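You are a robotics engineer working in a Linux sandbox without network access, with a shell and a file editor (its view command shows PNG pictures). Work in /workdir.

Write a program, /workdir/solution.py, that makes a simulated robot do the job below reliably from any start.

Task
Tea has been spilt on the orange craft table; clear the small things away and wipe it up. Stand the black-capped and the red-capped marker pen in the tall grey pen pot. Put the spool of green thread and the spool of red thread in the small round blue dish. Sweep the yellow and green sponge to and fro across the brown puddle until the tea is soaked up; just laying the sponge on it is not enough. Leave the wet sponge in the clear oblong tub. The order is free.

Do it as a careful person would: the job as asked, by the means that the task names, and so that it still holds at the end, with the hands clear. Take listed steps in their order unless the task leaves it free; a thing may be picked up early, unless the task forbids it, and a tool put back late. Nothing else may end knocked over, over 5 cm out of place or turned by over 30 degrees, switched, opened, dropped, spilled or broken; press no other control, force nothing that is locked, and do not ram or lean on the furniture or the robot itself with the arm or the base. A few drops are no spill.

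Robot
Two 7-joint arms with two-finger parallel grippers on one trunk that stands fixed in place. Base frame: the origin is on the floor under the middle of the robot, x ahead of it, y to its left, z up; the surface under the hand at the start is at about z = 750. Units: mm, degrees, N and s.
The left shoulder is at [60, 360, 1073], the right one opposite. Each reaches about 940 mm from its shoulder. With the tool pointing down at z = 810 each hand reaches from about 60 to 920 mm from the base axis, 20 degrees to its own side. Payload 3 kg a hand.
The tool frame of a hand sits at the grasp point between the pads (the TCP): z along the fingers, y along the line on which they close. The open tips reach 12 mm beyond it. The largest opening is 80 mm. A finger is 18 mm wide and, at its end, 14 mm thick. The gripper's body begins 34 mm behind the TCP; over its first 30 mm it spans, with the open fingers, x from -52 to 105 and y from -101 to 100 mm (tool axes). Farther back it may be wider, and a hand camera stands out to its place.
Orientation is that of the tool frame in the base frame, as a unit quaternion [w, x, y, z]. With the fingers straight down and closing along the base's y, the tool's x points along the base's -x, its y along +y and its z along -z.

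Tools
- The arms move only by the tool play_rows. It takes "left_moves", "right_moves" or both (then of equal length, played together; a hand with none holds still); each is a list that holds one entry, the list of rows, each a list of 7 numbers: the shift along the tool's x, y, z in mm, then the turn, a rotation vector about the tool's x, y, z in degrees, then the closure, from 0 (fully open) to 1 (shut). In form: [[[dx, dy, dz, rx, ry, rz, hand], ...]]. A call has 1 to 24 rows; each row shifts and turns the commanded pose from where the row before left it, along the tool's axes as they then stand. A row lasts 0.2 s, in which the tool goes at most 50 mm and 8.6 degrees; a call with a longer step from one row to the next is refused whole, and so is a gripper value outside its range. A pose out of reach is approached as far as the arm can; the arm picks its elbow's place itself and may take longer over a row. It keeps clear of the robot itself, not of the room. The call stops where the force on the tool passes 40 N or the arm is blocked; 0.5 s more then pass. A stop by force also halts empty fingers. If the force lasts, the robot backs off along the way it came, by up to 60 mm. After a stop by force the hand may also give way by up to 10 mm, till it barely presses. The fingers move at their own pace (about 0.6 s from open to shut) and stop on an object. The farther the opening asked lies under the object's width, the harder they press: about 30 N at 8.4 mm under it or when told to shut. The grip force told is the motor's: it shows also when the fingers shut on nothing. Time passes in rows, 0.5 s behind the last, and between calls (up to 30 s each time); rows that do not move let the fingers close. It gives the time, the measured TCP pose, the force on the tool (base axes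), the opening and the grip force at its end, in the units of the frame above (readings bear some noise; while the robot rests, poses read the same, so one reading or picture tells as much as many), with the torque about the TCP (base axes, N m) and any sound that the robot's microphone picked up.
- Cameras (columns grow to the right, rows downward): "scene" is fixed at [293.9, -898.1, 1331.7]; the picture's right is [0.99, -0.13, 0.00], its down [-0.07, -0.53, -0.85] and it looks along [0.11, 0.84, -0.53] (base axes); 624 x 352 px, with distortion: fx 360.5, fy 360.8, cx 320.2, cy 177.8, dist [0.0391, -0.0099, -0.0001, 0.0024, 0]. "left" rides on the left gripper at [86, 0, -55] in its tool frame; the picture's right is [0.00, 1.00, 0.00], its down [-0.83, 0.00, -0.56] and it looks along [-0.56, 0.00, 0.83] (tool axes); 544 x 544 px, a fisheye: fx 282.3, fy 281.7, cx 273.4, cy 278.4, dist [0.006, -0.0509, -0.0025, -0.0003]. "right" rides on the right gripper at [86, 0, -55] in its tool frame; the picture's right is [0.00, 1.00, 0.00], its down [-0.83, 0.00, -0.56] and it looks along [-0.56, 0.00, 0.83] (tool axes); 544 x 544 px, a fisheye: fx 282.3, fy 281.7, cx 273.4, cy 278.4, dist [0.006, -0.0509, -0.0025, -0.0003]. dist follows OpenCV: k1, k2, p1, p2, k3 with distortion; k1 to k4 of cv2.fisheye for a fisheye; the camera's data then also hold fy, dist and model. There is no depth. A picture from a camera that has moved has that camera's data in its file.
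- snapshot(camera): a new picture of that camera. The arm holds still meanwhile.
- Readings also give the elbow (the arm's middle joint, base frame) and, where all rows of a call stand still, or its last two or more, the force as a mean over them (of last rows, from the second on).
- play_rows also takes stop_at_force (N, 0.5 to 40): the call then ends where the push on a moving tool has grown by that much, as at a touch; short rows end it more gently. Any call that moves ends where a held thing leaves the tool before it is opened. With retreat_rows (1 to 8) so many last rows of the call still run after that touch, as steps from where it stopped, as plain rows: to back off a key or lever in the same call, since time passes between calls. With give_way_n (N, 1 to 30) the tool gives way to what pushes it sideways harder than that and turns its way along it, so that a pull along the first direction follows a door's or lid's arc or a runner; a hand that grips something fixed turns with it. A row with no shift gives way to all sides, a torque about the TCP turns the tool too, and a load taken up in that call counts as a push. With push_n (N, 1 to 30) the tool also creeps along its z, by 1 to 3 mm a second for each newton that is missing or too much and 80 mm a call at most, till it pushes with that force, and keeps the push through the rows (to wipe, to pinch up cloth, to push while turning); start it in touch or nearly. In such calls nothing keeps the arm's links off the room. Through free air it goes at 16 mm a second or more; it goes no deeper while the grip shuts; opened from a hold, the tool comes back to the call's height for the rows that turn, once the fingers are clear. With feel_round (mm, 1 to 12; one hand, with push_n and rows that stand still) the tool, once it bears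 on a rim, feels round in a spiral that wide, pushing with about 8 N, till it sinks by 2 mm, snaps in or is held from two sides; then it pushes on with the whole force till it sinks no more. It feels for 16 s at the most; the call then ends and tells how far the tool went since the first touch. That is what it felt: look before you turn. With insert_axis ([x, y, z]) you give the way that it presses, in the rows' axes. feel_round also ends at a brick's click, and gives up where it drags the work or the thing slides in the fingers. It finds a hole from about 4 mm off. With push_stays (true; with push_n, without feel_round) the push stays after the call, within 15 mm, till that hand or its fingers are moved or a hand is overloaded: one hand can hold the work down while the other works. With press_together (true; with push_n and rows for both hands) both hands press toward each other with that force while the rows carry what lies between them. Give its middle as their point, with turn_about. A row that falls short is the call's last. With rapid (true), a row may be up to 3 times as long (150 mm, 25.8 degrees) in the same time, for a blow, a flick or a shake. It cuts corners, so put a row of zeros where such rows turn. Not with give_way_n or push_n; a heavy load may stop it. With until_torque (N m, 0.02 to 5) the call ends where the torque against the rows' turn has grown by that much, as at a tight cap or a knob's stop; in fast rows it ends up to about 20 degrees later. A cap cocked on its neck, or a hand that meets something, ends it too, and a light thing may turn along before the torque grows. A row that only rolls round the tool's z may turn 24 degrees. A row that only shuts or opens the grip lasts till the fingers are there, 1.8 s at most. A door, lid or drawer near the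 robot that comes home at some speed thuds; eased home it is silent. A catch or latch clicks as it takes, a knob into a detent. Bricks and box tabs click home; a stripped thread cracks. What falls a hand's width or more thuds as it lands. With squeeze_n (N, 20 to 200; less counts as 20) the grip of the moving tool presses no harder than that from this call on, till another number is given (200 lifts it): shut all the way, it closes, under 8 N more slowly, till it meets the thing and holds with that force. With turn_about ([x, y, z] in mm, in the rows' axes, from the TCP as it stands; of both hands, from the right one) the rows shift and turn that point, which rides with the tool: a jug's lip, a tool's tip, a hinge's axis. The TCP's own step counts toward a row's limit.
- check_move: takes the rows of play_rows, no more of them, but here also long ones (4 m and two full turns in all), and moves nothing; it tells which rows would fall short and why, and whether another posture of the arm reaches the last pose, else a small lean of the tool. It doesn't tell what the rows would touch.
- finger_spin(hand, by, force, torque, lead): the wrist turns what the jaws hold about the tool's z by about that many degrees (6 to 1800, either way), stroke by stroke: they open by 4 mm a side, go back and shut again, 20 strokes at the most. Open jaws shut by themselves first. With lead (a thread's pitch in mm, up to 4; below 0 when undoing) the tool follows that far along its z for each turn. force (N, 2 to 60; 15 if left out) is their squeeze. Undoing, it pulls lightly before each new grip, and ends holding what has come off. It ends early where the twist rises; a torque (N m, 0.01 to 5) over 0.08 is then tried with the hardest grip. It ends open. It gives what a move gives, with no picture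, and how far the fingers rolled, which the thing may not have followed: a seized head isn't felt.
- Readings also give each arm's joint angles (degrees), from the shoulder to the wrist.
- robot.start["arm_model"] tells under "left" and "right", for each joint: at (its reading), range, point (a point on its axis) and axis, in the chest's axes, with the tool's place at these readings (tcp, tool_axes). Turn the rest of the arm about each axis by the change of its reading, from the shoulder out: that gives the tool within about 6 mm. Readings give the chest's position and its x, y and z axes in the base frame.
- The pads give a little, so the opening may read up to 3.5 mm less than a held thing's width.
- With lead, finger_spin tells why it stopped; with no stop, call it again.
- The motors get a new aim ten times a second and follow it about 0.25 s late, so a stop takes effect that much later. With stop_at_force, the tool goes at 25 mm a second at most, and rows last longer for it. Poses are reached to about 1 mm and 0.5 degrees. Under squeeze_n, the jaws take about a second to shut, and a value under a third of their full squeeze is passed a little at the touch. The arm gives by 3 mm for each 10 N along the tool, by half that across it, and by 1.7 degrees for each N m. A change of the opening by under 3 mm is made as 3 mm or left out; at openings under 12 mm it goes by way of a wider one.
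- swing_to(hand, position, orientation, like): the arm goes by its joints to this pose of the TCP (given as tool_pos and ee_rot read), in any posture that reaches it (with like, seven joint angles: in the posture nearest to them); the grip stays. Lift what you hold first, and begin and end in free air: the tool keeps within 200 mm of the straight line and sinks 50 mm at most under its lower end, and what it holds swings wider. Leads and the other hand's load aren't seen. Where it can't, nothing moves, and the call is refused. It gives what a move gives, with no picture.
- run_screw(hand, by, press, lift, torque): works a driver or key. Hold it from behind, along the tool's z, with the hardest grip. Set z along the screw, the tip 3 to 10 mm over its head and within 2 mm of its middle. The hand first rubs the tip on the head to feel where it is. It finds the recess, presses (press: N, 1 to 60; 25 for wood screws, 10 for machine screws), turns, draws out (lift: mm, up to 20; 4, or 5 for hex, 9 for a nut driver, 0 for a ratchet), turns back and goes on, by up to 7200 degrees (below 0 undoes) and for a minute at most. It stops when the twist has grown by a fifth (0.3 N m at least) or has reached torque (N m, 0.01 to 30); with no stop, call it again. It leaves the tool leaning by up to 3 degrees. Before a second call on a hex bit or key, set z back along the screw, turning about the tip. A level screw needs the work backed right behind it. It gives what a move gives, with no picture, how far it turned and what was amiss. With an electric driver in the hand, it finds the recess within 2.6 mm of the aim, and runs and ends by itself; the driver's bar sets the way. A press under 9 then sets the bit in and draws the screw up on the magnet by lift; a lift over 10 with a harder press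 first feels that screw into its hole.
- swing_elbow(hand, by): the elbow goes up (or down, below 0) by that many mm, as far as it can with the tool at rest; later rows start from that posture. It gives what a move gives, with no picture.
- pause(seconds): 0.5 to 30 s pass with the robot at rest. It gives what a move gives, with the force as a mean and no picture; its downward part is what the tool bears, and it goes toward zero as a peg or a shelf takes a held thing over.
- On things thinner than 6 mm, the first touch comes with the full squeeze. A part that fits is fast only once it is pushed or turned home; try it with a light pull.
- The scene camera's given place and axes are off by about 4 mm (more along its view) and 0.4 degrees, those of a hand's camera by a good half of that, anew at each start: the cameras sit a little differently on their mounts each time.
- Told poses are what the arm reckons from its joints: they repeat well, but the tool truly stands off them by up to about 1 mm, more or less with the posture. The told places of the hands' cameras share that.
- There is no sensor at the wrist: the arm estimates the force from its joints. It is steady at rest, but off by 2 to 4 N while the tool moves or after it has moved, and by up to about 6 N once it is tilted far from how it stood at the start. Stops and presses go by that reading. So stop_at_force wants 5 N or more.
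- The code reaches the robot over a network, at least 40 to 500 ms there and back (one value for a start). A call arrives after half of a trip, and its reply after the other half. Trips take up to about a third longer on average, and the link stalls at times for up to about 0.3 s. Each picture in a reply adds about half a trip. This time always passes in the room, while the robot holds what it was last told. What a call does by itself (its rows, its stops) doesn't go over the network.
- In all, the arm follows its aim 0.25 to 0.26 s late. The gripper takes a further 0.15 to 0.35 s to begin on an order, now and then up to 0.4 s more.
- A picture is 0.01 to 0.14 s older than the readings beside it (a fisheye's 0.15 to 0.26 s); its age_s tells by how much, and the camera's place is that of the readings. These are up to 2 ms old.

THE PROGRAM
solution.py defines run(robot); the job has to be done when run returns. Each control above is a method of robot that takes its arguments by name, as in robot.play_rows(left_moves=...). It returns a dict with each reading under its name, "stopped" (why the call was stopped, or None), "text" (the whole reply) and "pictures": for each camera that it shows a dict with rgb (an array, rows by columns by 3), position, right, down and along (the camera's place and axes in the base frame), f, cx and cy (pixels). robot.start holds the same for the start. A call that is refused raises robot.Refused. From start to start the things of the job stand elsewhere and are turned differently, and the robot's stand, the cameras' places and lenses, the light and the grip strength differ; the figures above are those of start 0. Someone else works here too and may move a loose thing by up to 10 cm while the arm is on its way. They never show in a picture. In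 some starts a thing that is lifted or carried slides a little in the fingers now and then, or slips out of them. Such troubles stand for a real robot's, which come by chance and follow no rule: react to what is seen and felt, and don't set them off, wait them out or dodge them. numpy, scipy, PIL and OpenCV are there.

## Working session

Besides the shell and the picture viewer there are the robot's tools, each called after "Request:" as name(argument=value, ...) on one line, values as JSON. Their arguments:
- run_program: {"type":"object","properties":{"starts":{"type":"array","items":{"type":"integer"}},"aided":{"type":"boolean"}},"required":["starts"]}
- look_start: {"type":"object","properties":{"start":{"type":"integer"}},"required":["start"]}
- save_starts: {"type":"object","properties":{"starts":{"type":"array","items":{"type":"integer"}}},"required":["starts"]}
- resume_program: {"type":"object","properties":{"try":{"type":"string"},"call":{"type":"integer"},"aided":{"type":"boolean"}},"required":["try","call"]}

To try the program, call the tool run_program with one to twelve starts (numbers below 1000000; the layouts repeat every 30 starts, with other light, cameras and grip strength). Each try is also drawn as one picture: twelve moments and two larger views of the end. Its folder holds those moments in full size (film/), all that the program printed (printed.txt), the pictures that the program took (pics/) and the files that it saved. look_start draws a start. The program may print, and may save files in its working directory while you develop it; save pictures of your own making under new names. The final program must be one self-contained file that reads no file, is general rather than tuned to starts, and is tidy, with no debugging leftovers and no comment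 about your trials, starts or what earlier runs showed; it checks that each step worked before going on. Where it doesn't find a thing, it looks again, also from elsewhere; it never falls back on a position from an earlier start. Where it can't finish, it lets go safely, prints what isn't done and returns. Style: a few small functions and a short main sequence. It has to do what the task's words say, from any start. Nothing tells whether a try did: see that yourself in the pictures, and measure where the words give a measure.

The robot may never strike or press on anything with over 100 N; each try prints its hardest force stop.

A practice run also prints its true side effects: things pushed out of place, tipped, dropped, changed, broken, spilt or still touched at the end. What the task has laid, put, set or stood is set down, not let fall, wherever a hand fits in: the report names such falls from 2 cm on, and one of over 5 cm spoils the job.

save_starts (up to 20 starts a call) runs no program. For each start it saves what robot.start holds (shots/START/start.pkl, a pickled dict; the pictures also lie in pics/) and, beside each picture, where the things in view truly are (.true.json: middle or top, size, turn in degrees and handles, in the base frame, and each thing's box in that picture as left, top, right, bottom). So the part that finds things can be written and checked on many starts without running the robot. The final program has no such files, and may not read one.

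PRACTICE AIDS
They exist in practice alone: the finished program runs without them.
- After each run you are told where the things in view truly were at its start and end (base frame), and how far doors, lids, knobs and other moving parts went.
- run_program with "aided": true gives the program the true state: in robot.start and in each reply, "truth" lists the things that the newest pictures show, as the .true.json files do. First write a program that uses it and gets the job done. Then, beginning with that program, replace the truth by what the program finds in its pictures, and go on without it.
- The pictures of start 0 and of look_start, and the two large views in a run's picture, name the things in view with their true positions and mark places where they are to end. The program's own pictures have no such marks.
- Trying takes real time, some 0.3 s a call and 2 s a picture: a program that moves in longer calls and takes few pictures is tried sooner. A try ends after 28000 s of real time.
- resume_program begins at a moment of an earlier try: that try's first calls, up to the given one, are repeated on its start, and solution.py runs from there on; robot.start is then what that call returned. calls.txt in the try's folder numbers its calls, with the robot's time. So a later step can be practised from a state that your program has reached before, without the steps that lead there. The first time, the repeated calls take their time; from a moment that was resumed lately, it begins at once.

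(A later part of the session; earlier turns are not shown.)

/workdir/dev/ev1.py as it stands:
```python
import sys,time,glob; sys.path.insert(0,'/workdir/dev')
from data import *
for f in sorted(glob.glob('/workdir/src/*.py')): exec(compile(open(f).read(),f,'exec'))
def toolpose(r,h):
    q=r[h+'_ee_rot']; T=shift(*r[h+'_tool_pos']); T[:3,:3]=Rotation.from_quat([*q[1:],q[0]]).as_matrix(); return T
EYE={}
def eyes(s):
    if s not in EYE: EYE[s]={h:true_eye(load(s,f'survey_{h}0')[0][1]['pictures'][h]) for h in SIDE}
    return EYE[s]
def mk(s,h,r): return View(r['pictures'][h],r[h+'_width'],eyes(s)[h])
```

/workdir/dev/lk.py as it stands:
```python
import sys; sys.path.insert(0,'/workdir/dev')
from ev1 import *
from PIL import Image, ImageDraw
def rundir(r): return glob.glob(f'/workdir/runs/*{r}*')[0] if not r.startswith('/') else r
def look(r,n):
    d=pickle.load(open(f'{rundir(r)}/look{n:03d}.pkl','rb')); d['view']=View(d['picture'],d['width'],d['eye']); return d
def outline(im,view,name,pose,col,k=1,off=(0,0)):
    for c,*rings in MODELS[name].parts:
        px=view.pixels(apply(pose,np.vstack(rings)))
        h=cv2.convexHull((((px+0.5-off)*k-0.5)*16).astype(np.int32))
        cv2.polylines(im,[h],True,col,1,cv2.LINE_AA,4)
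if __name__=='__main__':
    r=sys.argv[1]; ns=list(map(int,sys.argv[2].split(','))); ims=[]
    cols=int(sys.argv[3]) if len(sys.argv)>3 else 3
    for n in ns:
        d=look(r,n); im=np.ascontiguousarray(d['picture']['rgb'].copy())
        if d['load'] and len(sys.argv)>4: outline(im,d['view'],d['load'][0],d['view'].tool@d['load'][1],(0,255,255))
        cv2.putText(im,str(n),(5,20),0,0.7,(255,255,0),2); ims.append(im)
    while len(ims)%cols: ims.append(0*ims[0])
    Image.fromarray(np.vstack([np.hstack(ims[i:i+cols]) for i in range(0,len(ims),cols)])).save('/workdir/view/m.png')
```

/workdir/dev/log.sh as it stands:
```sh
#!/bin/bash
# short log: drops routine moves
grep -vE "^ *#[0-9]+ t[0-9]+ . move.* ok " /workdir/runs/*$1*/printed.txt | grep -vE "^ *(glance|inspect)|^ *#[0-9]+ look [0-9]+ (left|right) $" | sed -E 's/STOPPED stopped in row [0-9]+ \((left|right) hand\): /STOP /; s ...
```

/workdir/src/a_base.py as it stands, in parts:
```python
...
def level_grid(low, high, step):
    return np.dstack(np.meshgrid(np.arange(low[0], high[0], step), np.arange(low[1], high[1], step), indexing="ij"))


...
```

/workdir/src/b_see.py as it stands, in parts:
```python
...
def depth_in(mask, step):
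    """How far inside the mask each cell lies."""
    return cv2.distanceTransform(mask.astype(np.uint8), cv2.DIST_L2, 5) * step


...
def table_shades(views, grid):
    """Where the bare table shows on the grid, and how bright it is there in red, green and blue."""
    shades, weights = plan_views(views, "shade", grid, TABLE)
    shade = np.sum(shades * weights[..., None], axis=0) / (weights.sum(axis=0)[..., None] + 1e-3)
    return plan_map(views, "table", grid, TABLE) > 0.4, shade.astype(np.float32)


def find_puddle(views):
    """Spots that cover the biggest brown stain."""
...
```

View /workdir/view/m.png

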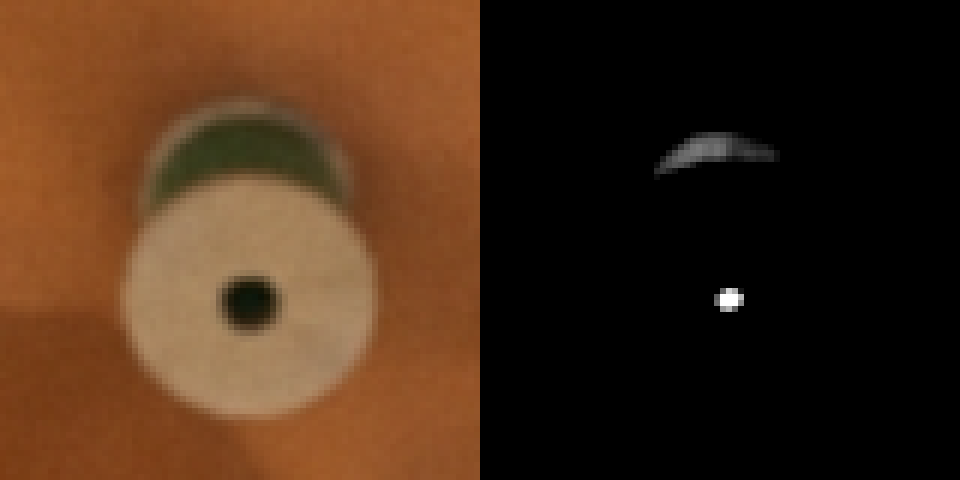

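```bash
cd /workdir; dev/log.sh 012_start43 170 | grep -vE "find (dish|tub|green spool|red spool|sponge)" | head -150
```

```text
survey []
  find pot: (642.5,644.7,799.0) z[0.00,0.00,1.00] L0.79 err [-0.5  2.7  0. ]
  find black pen: (709.1,206.8,759.0) z[1.00,0.02,0.00] L0.81 err [-0.9  1.8  0. ]
  find red pen: (825.4,404.4,759.0) z[-0.71,-0.71,0.00] L0.78 err [-0.6  0.4 -0. ]
  tea 2 spots (np.float64(156.0), np.float64(552.0))
PUT_AWAY ['black pen']  (call 12, cpu 22)
  PICK ['left', 'black pen']  (call 12, cpu 22)
    option c17 (756,208,765) lean(-0,6) yaw1 op46
      find black pen: (708.2,207.4,759.0) z[1.00,0.02,0.00] L0.84 err [-1.8  2.4  0. ]
    option c17 (755,208,765) lean(-0,6) yaw1 op46
    #18 fingers 0 -> w19.0 f25.5
  option c33 (630,657,867) lean(-57,-57) yaw-45 op32
    held black pen: [46.1  0.  10.7] tilt84.0 -> [45.2  0.  13.5] tilt83.9 L0.51
    #22 look 8 left pot L0.00
    find pot: NONE
  !! put_away Setback('the pot is not where it was')
RECOVER []  (call 22, cpu 24)
trying again: the pot is not where it was
  survey []
    held black pen: [45.2  0.  13.5] tilt83.9 -> [44.9  0.  12.8] tilt85.1 L0.81
    #25 look 9 left pot L0.74
    elbow {'hand': 'left', 'by': 200} [-146.4, -27.8, 140.2, 83.6, 16.5, 85.0, -7.3] 69.0
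    held black pen: [44.9  0.  12.8] tilt85.1 -> [44.9 -0.  12.7] tilt85.0 L0.81
    #28 look 10 left pot L0.80
    held black pen: [44.9 -0.  12.7] tilt85.0 -> [44.8 -0.  12.6] tilt85.4 L0.79
    #30 look 11 left pot L0.80
    find pot: (642.8,644.3,799.0) z[0.00,0.00,1.00] L0.80 err [-0.2  2.3  0. ]
    find red pen: (825.7,403.0,759.0) z[-0.70,-0.71,0.00] L0.71 err [-0.3 -1.   0. ]
SET_ASIDE ['left']  (call 36, cpu 43)
  held black pen: [44.8 -0.  12.6] tilt85.4 -> [44.9 -0.  12.7] tilt85.1 L0.73
  #37 look 15 left pot L0.81
  option c70 (656,-110,767) lean(0,5) yaw-0 op44
  LET_DOWN ['left']  (call 40, cpu 44)
    held black pen: [44.9 -0.  12.7] tilt85.1 -> [45.  -0.  12.7] tilt84.8 L0.72
    #43 look 16 left pot L0.00
    #44 fingers 44 -> w44.2 f0.1
PUT_AWAY ['black pen']  (call 45, cpu 44)
  PICK ['left', 'black pen']  (call 45, cpu 44)
    option c23 (657,-110,765) lean(0,6) yaw-0 op46
      find black pen: (609.3,-110.2,758.0) z[1.00,-0.01,-0.00] L0.86 err [-1.7  1.8 -1. ]
    option c24 (656,-110,765) lean(0,6) yaw-0 op46
    #51 fingers 0 -> w19.0 f25.1
  check: left hand would fall short: row 22 (row 22: joint 1, 5 at its end (1 is at the shoulder); short by 38.0 mm and 0.0 degrees; another posture of the arm reaches th
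  check: left hand would fall short: row 18, 19, 20, 21, 22 (row 18: joint 1 at its end (1 is at the shoulder); short by 7.0 mm and 1.0 degrees; another posture of the ar
  option c34 (627,653,867) lean(-40,-70) yaw-30 op32
    held black pen: [46.   0.  11.7] tilt84.0 -> [45.8  0.  14.1] tilt83.1 L0.56
    #58 look 18 left pot L0.00
    find pot: NONE
  !! put_away Setback('the pot is not where it was')
RECOVER []  (call 58, cpu 46)
trying again: the pot is not where it was
  elbow {'hand': 'left', 'by': 200} [-42.5, -16.3, 25.5, 128.4, 4.0, 76.2, -20.0] 144.3
  survey []
    held black pen: [45.8  0.  14.1] tilt83.1 -> [45.7 -0.  13.5] tilt83.6 L0.74
    #62 look 19 left pot L0.71
    held black pen: [45.7 -0.  13.5] tilt83.6 -> [45.8 -0.  13.4] tilt83.6 L0.74
    #64 look 20 left pot L0.78
    held black pen: [45.8 -0.  13.4] tilt83.6 -> [45.8  0.  13.4] tilt83.6 L0.74
    #66 look 21 left pot L0.81
    find pot: (643.0,644.8,799.0) z[0.00,0.00,1.00] L0.79 err [-0.   2.8  0. ]
    find red pen: (825.9,403.7,759.0) z[-0.70,-0.71,0.00] L0.81 err [-0.1 -0.3  0. ]
SET_ASIDE ['left']  (call 72, cpu 60)
  held black pen: [45.8  0.  13.4] tilt83.6 -> [45.8  0.  13.4] tilt83.6 L0.70
  #73 look 25 left pot L0.81
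  option c72 (657,-110,766) lean(0,6) yaw-0 op44
  LET_DOWN ['left']  (call 76, cpu 61)
    held black pen: [45.8  0.  13.4] tilt83.6 -> [45.8  0.  13.4] tilt83.6 L0.69
    #79 look 26 left pot L0.00
    #80 fingers 44 -> w44.2 f0.0
PUT_AWAY ['black pen']  (call 81, cpu 61)
  PICK ['left', 'black pen']  (call 81, cpu 61)
    option c23 (657,-110,765) lean(0,6) yaw-0 op46
      find black pen: (609.1,-110.7,758.0) z[1.00,0.00,0.00] L0.84 err [-1.9  2.3 -1. ]
    option c24 (656,-110,765) lean(-0,6) yaw0 op46
    #87 fingers 0 -> w19.4 f24.8
  option c34 (630,658,867) lean(-57,-57) yaw-45 op32
    held black pen: [46.   0.  11.7] tilt84.0 -> [45.8  0.  15.4] tilt83.9 L0.50
    #91 look 28 left pot L0.00
    find pot: NONE
  !! put_away Setback('the pot is not where it was')
RECOVER []  (call 91, cpu 63)
trying again: the pot is not where it was
  survey []
    held black pen: [45.8  0.  15.4] tilt83.9 -> [45.5  0.  14.7] tilt84.9 L0.76
    #94 look 29 left pot L0.73
    elbow {'hand': 'left', 'by': 200} [-144.5, -28.7, 137.4, 83.3, 18.1, 85.4, -8.0] 222.7
    held black pen: [45.5  0.  14.7] tilt84.9 -> [45.6  0.  14.7] tilt84.9 L0.75
    #97 look 30 left pot L0.80
    held black pen: [45.6  0.  14.7] tilt84.9 -> [45.7  0.  14.8] tilt85.0 L0.74
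    #99 look 31 left pot L0.80
    find pot: (643.0,644.6,799.0) z[0.00,0.00,1.00] L0.80 err [-0.   2.6  0. ]
    find red pen: (825.6,403.2,759.0) z[-0.70,-0.71,0.00] L0.80 err [-0.4 -0.8 -0. ]
SET_ASIDE ['left']  (call 105, cpu 76)
  held black pen: [45.7  0.  14.8] tilt85.0 -> [46.1  0.  14.8] tilt83.4 L0.64
  #106 look 35 left pot L0.81
  option c72 (658,-110,767) lean(0,7) yaw-0 op44
  LET_DOWN ['left']  (call 109, cpu 77)
    held black pen: [46.1  0.  14.8] tilt83.4 -> [45.7  0.  14.3] tilt84.3 L0.61
    #112 look 36 left pot L0.00
    #113 fingers 44 -> w44.5 f0.1
PUT_AWAY ['black pen']  (call 114, cpu 78)
  PICK ['left', 'black pen']  (call 114, cpu 78)
    option c23 (657,-110,765) lean(0,6) yaw-0 op46
      find black pen: (610.2,-109.2,758.0) z[1.00,0.01,0.00] L0.87 err [-0.8  1.8 -1. ]
    option c21 (657,-109,765) lean(-0,6) yaw0 op46
    #120 fingers 0 -> w19.0 f24.6
  check: left hand would fall short: row 22 (row 22: joint 1, 5 at its end (1 is at the shoulder); short by 57.0 mm and 0.0 degrees; another posture of the arm reaches th
  check: left hand would fall short: row 18, 19, 20, 21, 22 (row 18: joint 1 at its end (1 is at the shoulder); short by 8.0 mm and 1.0 degrees; another posture of the ar
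  option c35 (627,654,867) lean(-40,-70) yaw-30 op32
    held black pen: [46.   0.  11.7] tilt84.0 -> [46.3  0.  13.8] tilt83.3 L0.59
    #127 look 38 left pot L0.00
    find pot: NONE
  !! put_away Setback('the pot is not where it was')
RECOVER []  (call 127, cpu 80)
trying again: the pot is not where it was
  elbow {'hand': 'left', 'by': 200} [-38.5, -15.9, 21.9, 128.6, 2.6, 75.7, -19.0] 292.9
  survey []
    held black pen: [46.3  0.  13.8] tilt83.3 -> [45.8  0.  13.1] tilt84.8 L0.77
    #131 look 39 left pot L0.73
    held black pen: [45.8  0.  13.1] tilt84.8 -> [45.8  0.  12.9] tilt85.2 L0.77
    #133 look 40 left pot L0.79
    held black pen: [45.8  0.  12.9] tilt85.2 -> [45.7 -0.  13.1] tilt85.5 L0.76
    #135 look 41 left pot L0.80
    find pot: (642.7,644.5,799.0) z[0.00,0.00,1.00] L0.80 err [-0.3  2.5  0. ]
    find red pen: (825.6,403.8,759.0) z[-0.70,-0.71,0.00] L0.79 err [-0.4 -0.2  0. ]
SET_ASIDE ['left']  (call 141, cpu 92)
  held black pen: [45.7 -0.  13.1] tilt85.5 -> [46.  -0.  13.4] tilt84.3 L0.72
  #142 look 45 left pot L0.81
  option c71 (657,-110,767) lean(0,6) yaw-0 op44
  LET_DOWN ['left']  (call 145, cpu 93)
    held black pen: [46.  -0.  13.4] tilt84.3 -> [46.3 -0.  13.2] tilt83.7 L0.71
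    #148 look 46 left pot L0.00
    #149 fingers 44 -> w44.2 f0.1
PUT_AWAY ['black pen']  (call 150, cpu 94)
  PICK ['left', 'black pen']  (call 150, cpu 94)
    option c23 (657,-110,765) lean(0,6) yaw-0 op46
      find black pen: (609.3,-110.9,758.0) z[1.00,-0.00,0.00] L0.85 err [-1.7  2.1 -1. ]
    option c25 (656,-111,765) lean(0,6) yaw-0 op46
    #156 fingers 0 -> w19.0 f25.1
  option c34 (630,657,867) lean(-57,-57) yaw-45 op32
    held black pen: [46.   0.  11.7] tilt84.0 -> [44.8  0.  14.6] tilt83.5 L0.43
    #160 look 48 left pot L0.09
    find pot: NONE
  !! put_away Setback('the pot is not where it was')
RECOVER []  (call 160, cpu 95)
trying again: the pot is not where it was
  survey []
    held black pen: [44.8  0.  14.6] tilt83.5 -> [44.3  0.  13.4] tilt85.2 L0.60
    #163 look 49 left pot L0.61
    elbow {'hand': 'left', 'by': 200} [-144.7, -28.6, 137.8, 83.5, 18.0, 85.4, -8.1] 370.2
```

```bash
cd /workdir; dev/log.sh 012_start44 170 | grep -vE "find (dish|tub|pot)" | head -120; ls runs/012_start44 | head -80 | tr '\n' ' '
```

```text
survey []
  find black pen: (542.3,248.7,759.0) z[0.20,-0.98,0.00] L0.87 err [ 3.3 -2.3  0. ]
  find red pen: (733.4,118.9,759.0) z[0.44,-0.90,0.00] L0.83 err [ 3.4 -2.1  0. ]
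  find green spool: (684.8,-175.3,771.5) z[0.00,0.00,1.00] L0.74 err [ 2.8 -1.3  0.5]
  find red spool: (600.8,-149.8,771.5) z[0.00,0.00,1.00] L0.81 err [ 2.8 -1.8  0.5]
  find sponge: (753.2,-75.9,766.0) z[0.00,0.00,1.00] L0.82 err [ 2.2 -1.9  0. ]
  tea 2 spots (np.float64(144.0), np.float64(498.0))
PUT_AWAY ['black pen']  (call 12, cpu 20)
  PICK ['left', 'black pen']  (call 12, cpu 20)
    option c15 (552,203,767) lean(39,8) yaw-78 op46
      find black pen: (539.8,250.2,759.0) z[0.20,-0.98,0.00] L0.86 err [ 0.8 -0.8  0. ]
    option c0 (549,204,767) lean(39,8) yaw-78 op46
    #18 fingers 0 -> w19.0 f42.7
  option c17 (694,655,868) lean(-35,-9) yaw-75 op32
    held black pen: [31.1  0.  36. ] tilt50.0 -> [31.   0.  40.2] tilt49.5 L0.53
    #23 look 8 left pot L0.76
  option c2 (693,656,869) lean(-34,-9) yaw-75 op32
  LET_DOWN ['left']  (call 24, cpu 23)
    held black pen: [31.   0.  40.2] tilt49.5 -> [30.9  0.  40.3] tilt48.9 L0.42
    #27 look 9 left pot L0.48
    #28 fingers 32 -> w32.0 f0.0
    find black pen: (694.3,649.9,819.7) z[0.08,-0.40,0.91] L0.71 err [1.3 0.9 0.7]
PUT_AWAY ['red pen']  (call 30, cpu 25)
  PICK ['left', 'red pen']  (call 30, cpu 25)
    option c52 (713,161,767) lean(-36,-18) yaw116 op46
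      find red pen: (732.5,122.1,759.0) z[0.44,-0.90,0.00] L0.84 err [2.5 1.1 0. ]
    option c30 (712,164,767) lean(-36,-17) yaw116 op46
    #37 fingers 0 -> w15.6 f43.3
  option c63 (668,652,867) lean(-32,-32) yaw-45 op32
    held red pen: [31.1 -0.  36. ] tilt50.0 -> [28.5 -0.  38.7] tilt51.5 L0.57
    #42 look 12 left pot L0.69
  option c42 (665,657,867) lean(-33,-33) yaw-45 op32
  LET_DOWN ['left']  (call 43, cpu 28)
    held red pen: [28.5 -0.  38.7] tilt51.5 -> [28.   0.  40.4] tilt47.0 L0.35
    #46 look 13 left pot L0.44
    #47 fingers 32 -> w31.6 f0.0
    find red pen: (728.1,626.2,759.0) z[0.60,-0.80,0.00] L0.45 err [ 36.1 -22.8 -59. ]
PUT_AWAY ['red pen']  (call 49, cpu 30)
  PICK ['left', 'red pen']  (call 49, cpu 30)
    option c41 (756,589,767) lean(32,24) yaw-53 op46
      find red pen: (604.3,701.0,759.0) z[-0.81,0.58,0.00] L0.41 err [-63.7  43.  -62. ]
    option c21 (566,728,767) lean(-23,-33) yaw144 op46
      find red pen: (745.3,612.5,759.0) z[0.59,-0.81,0.00] L0.41 err [ 53.3 -36.5 -59. ]
    option c40 (773,575,766) lean(23,17) yaw-54 op46
      find red pen: NONE
    !! pick Setback('the red pen is not where it was')
  !! put_away Setback('the red pen is not where it was')
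RECOVER []  (call 60, cpu 33)
trying again: the red pen is not where it was
  survey []
    find black pen: (698.7,651.1,816.6) z[-0.04,-0.50,0.87] L0.49 err [ 6.7  2.1 -1.4]
    find red pen: NONE
    find green spool: (684.9,-175.4,771.5) z[0.00,0.00,1.00] L0.74 err [ 2.9 -1.4  0.5]
    find red spool: (600.4,-149.5,771.5) z[0.00,0.00,1.00] L0.81 err [ 2.4 -1.5  0.5]
    find sponge: (753.3,-76.1,766.0) z[0.00,0.00,1.00] L0.82 err [ 2.3 -2.1  0. ]
survey []
  find black pen: (696.7,648.3,817.5) z[-0.01,-0.47,0.88] L0.50 err [ 4.7 -0.7 -0.5]
  find red pen: (665.1,648.5,823.7) z[0.06,0.22,-0.97] L0.43 err [-2.9 -9.5  2.7]
  find green spool: (684.8,-175.4,771.5) z[0.00,0.00,1.00] L0.74 err [ 2.8 -1.4  0.5]
  find red spool: (600.6,-149.7,771.5) z[0.00,0.00,1.00] L0.81 err [ 2.6 -1.7  0.5]
  find sponge: (753.2,-75.8,766.0) z[0.00,0.00,1.00] L0.82 err [ 2.2 -1.8  0. ]
PUT_AWAY ['green spool']  (call 86, cpu 63)
  PICK ['right', 'green spool']  (call 86, cpu 63)
    option c9 (686,-175,795) lean(0,15) yaw-0 op58
      find green spool: (683.1,-174.4,771.5) z[0.00,0.00,1.00] L0.72 err [ 1.1 -0.4  0.5]
      find red spool: NONE
    option c9 (684,-174,795) lean(0,15) yaw-0 op58
    #92 fingers 0 -> w26.5 f43.1
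  option c25 (680,-328,811) lean(0,15) yaw-0 op40
    held green spool: [-5.   0.  22.8] tilt-15.0 -> [-6.6  0.  23.5] tilt-16.7 L0.55
    #96 look 31 right dish L0.72
  option c25 (680,-327,811) lean(0,17) yaw-0 op40
  LET_DOWN ['right']  (call 97, cpu 65)
    held green spool: [-6.6  0.  23.5] tilt-16.7 -> [-10.5   0.   25.7] tilt-18.6 L0.41
    #100 look 32 right dish L0.52
    #101 fingers 40 -> w40.5 f0.0
    find green spool: NONE
    find green spool: (675.2,-328.3,779.2) z[0.00,0.00,1.00] L0.69 err [ 1.2 -0.3  0.2]
PUT_AWAY ['red spool']  (call 105, cpu 68)
  PICK ['right', 'red spool']  (call 105, cpu 68)
    option c9 (602,-150,795) lean(0,15) yaw-0 op58
      find red spool: (599.0,-148.3,771.5) z[0.00,0.00,1.00] L0.76 err [ 1.  -0.3  0.5]
    option c9 (600,-148,795) lean(0,15) yaw-0 op58
    #111 fingers 0 -> w26.5 f42.9
  option c44 (715,-327,811) lean(0,15) yaw-0 op40
    held red spool: [-5.   0.  22.8] tilt-15.0 -> [-6.3  0.  25.5] tilt-15.8 L0.66
    #115 look 36 right dish L0.75
  option c43 (715,-327,811) lean(0,16) yaw-0 op40
  LET_DOWN ['right']  (call 116, cpu 70)
    held red spool: [-6.3  0.  25.5] tilt-15.8 -> [-7.5  0.  25.7] tilt-17.5 L0.64
    #119 look 37 right dish L0.66
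    #120 fingers 40 -> w40.5 f0.1
    find red spool: (713.2,-327.9,779.2) z[0.00,0.00,1.00] L0.67 err [1.2 0.1 0.2]
WIPE_UP []  (call 122, cpu 72)
  PICK ['left', 'sponge']  (call 122, cpu 72)
    option c132 (753,-76,774) lean(0,-7) yaw-88 op80
      find sponge: (751.7,-75.0,766.0) z[0.00,0.00,1.00] L0.78 err [ 0.7 -1.   0. ]
    option c102 (751,-75,774) lean(0,-7) yaw-87 op80
    #130 fingers 47 -> w48.3 f5.2
  SWEEP_TEA ['left']  (call 131, cpu 72)
  tea 2 spots (np.float64(148.2162162162162), np.float64(491.70515970515976))
  SWEEP_TEA ['left']  (call 153, cpu 80)
  tea 2 spots (np.float64(46.21621621621621), np.float64(803.7051597051598))
  SWEEP_TEA ['left']  (call 162, cpu 83)
  tea 2 spots (np.float64(46.21621621621621), np.float64(803.7051597051598))
  SWEEP_TEA ['left']  (call 167, cpu 84)
  tea 2 spots (np.float64(40.21621621621621), np.float64(803.7051597051598))
  SWEEP_TEA ['left']  (call 172, cpu 85)
  tea 2 spots (np.float64(52.21621621621621), np.float64(803.7051597051598))
  SWEEP_TEA ['left']  (call 177, cpu 87)
  tea 2 spots (np.float64(46.21621621621621), np.float64(797.7051597051598))
  SWEEP_TEA ['left']  (call 182, cpu 88)
  tea 2 spots (np.float64(46.21621621621621), np.float64(803.7051597051598))
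  SWEEP_TEA ['left']  (call 187, cpu 89)
  tea 2 spots (np.float64(46.21621621621621), np.float64(797.7051597051598))
SET_ASIDE ['left']  (call 192, cpu 90)
  #193 look 48 left tub L0.06
  option c69 (570,-110,776) lean(0,-0) yaw-0 op80
  LET_DOWN ['left']  (call 196, cpu 91)
    #199 look 49 left tub L0.24
calls.txt film film.png look001.pkl look002.pkl look003.pkl look004.pkl look005.pkl look006.pkl look007.pkl look008.pkl look009.pkl look010.pkl look011.pkl look012.pkl look013.pkl look014.pkl look015.pkl look016.pkl look017.pkl look018.pkl look019.pkl look020.pkl look021.pkl look022.pkl look023.pkl look024.pkl look025.pkl look026.pkl look027.pkl look028.pkl look029.pkl look030.pkl look031.pkl look032.pkl look033.pkl look034.pkl look035.pkl look036.pkl look037.pkl look038.pkl look039.pkl look040.pkl look041.pkl look042.pkl look043.pkl look044.pkl look045.pkl look046.pkl look047.pkl look048.pkl look049.pkl look050.pkl look051.pkl look052.pkl look053.pkl pics printed.txt solution.py 
```

```bash
cd /workdir; export OMP_NUM_THREADS=1 OPENBLAS_NUM_THREADS=1; python3 dev/lk.py 012_start44 14,15,33,40,41,47 3
```

```text
(no output)
```

View /workdir/view/m.png

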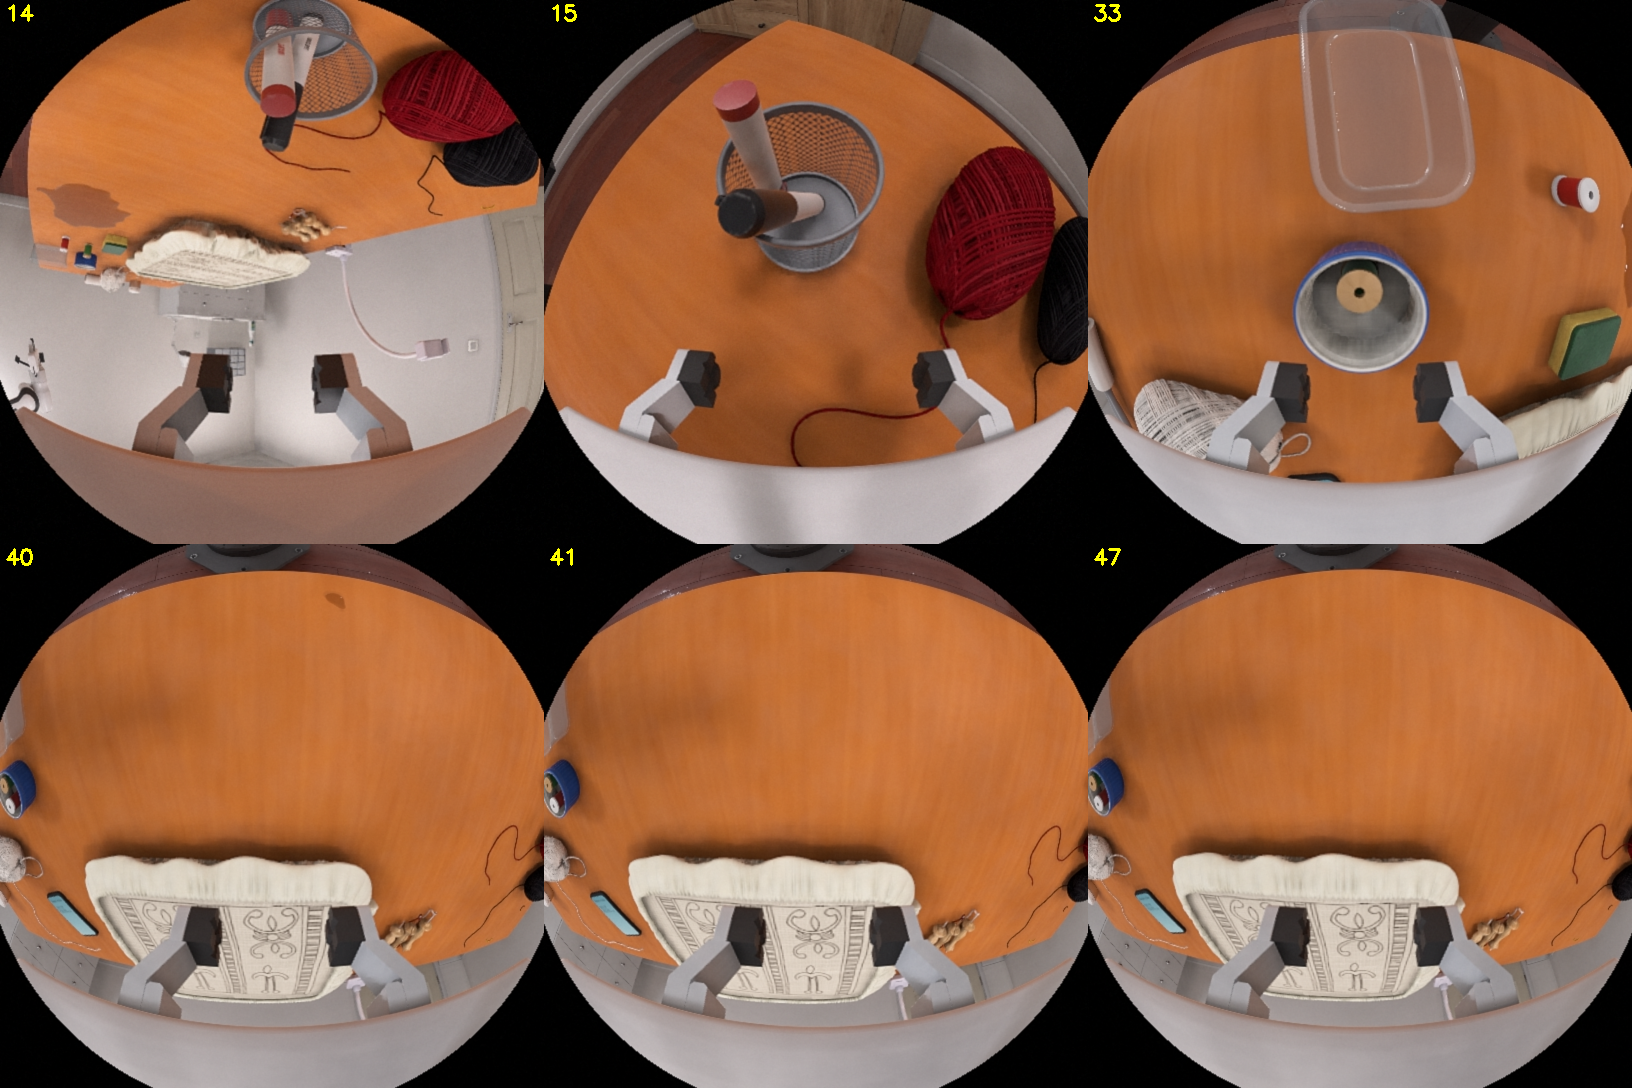

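```bash
cd /workdir; export OMP_NUM_THREADS=1 OPENBLAS_NUM_THREADS=1; grep -n -B3 "tea 2 spots" runs/012_start41/printed.txt | grep -E "look|tea" | head; grep -h -A1 -E "look [0-9]+ (left|right) (pot|dish|tub)" runs/012_*/printed.txt | grep -B1 fingers | grep look
cat > /tmp/t.py <<'E'
import sys; sys.path.insert(0,'/workdir/dev')
from lk import *
rows=[]
for run,ns in (('012_start44',(40,41)),('012_start41',(int(sys.argv[1]),int(sys.argv[1])+1))):
  pud=find_puddle([look(run,1)['view'],look(run,4)['view']]); centre=pud.mean(0); ims=[]
  for n in ns:
    v=look(run,n)['view']; step=1.5
    grid = level_grid(centre - 190, centre + 190, step)
    bare, shade = table_shades([v], grid)
    def slope(blur): return np.hypot(*np.gradient(cv2.GaussianBlur(shade[..., :2].mean(axis=2), (0, 0), blur / step), step))
    e=(slope(1.5) - slope(6) > 0.012)&(depth_in(bare,step)>7)
    im=np.dstack([np.clip(200+shade[...,0]*200,0,255)]*3).astype(np.uint8); im[~bare]=(0,0,90); im[e]=(255,0,0)
    for p in pud: im[int((p[0]-centre[0]+190)/step),int((p[1]-centre[1]+190)/step)]=(0,255,0)
    print(run,n,e.sum(), np.percentile(shade[...,0][e],[0,50,100]) if e.any() else '')
    ims.append(cv2.resize(im,None,fx=2,fy=2,interpolation=0)[:506,:506])
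  rows.append(np.hstack(ims))
Image.fromarray(np.vstack(rows)).save('/workdir/view/m.png')
E
n=$(grep -B3 "tea 2 spots" runs/012_start41/printed.txt | grep -oE "look [0-9]+ (left|right) *$" | head -1 | cut -d' ' -f2); echo n=$n; grep -E "look [0-9]+" runs/012_start41/printed.txt | sed -n 20,32p
```

```text
22:  tea 2 spots (np.float64(-24.0), np.float64(594.0))
173-  #125 look 25 right 
175:  tea 2 spots (np.float64(106.19269102990035), np.float64(858.6295681063123))
178-  #130 look 26 right 
180:  tea 2 spots (np.float64(46.192691029900345), np.float64(864.6295681063123))
183-  #135 look 27 right 
185:  tea 2 spots (np.float64(-13.807308970099655), np.float64(858.6295681063123))
188-  #140 look 28 right 
190:  tea 2 spots (np.float64(4.192691029900345), np.float64(858.6295681063123))
193-  #145 look 29 right 
    #27 look 9 left pot L0.36
    #46 look 13 left pot L0.32
    #67 look 18 right dish L0.50
    #84 look 22 right dish L0.61
    #169 look 34 left tub L0.00
    #188 look 37 right tub L0.62
    #27 look 9 left pot L0.31
    #46 look 13 left pot L0.29
    #207 look 68 right dish L0.47
    #43 look 16 left pot L0.00
    #79 look 26 left pot L0.00
    #112 look 36 left pot L0.00
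    #148 look 46 left pot L0.00
    #181 look 56 left pot L0.00
    #218 look 66 left pot L0.00
    #251 look 76 left pot L0.00
    #273 look 80 left pot L0.00
    #27 look 9 left pot L0.48
    #46 look 13 left pot L0.44
    #100 look 32 right dish L0.52
    #119 look 37 right dish L0.66
    #199 look 49 left tub L0.24
    #218 look 52 right tub L0.37
n=25
      #73 look 20 right 
    #80 look 21 right dish L0.71
    #84 look 22 right dish L0.61
    #87 look 23 right 
      #92 look 24 left 
  #125 look 25 right 
  #130 look 26 right 
  #135 look 27 right 
  #140 look 28 right 
  #145 look 29 right 
  #150 look 30 right 
  #155 look 31 right 
  #160 look 32 right 
```

```bash
cd /workdir; export OMP_NUM_THREADS=1 OPENBLAS_NUM_THREADS=1; python3 /tmp/t.py 25
```

```text
012_start44 40 381 [-0.52904004 -0.29321614  0.04102241]
012_start44 41 258 [-0.49427062 -0.33366767 -0.2240181 ]
012_start41 25 191 [-0.80395627 -0.67306632 -0.28219074]
012_start41 26 224 [-0.80911851 -0.6759485  -0.29803997]
```

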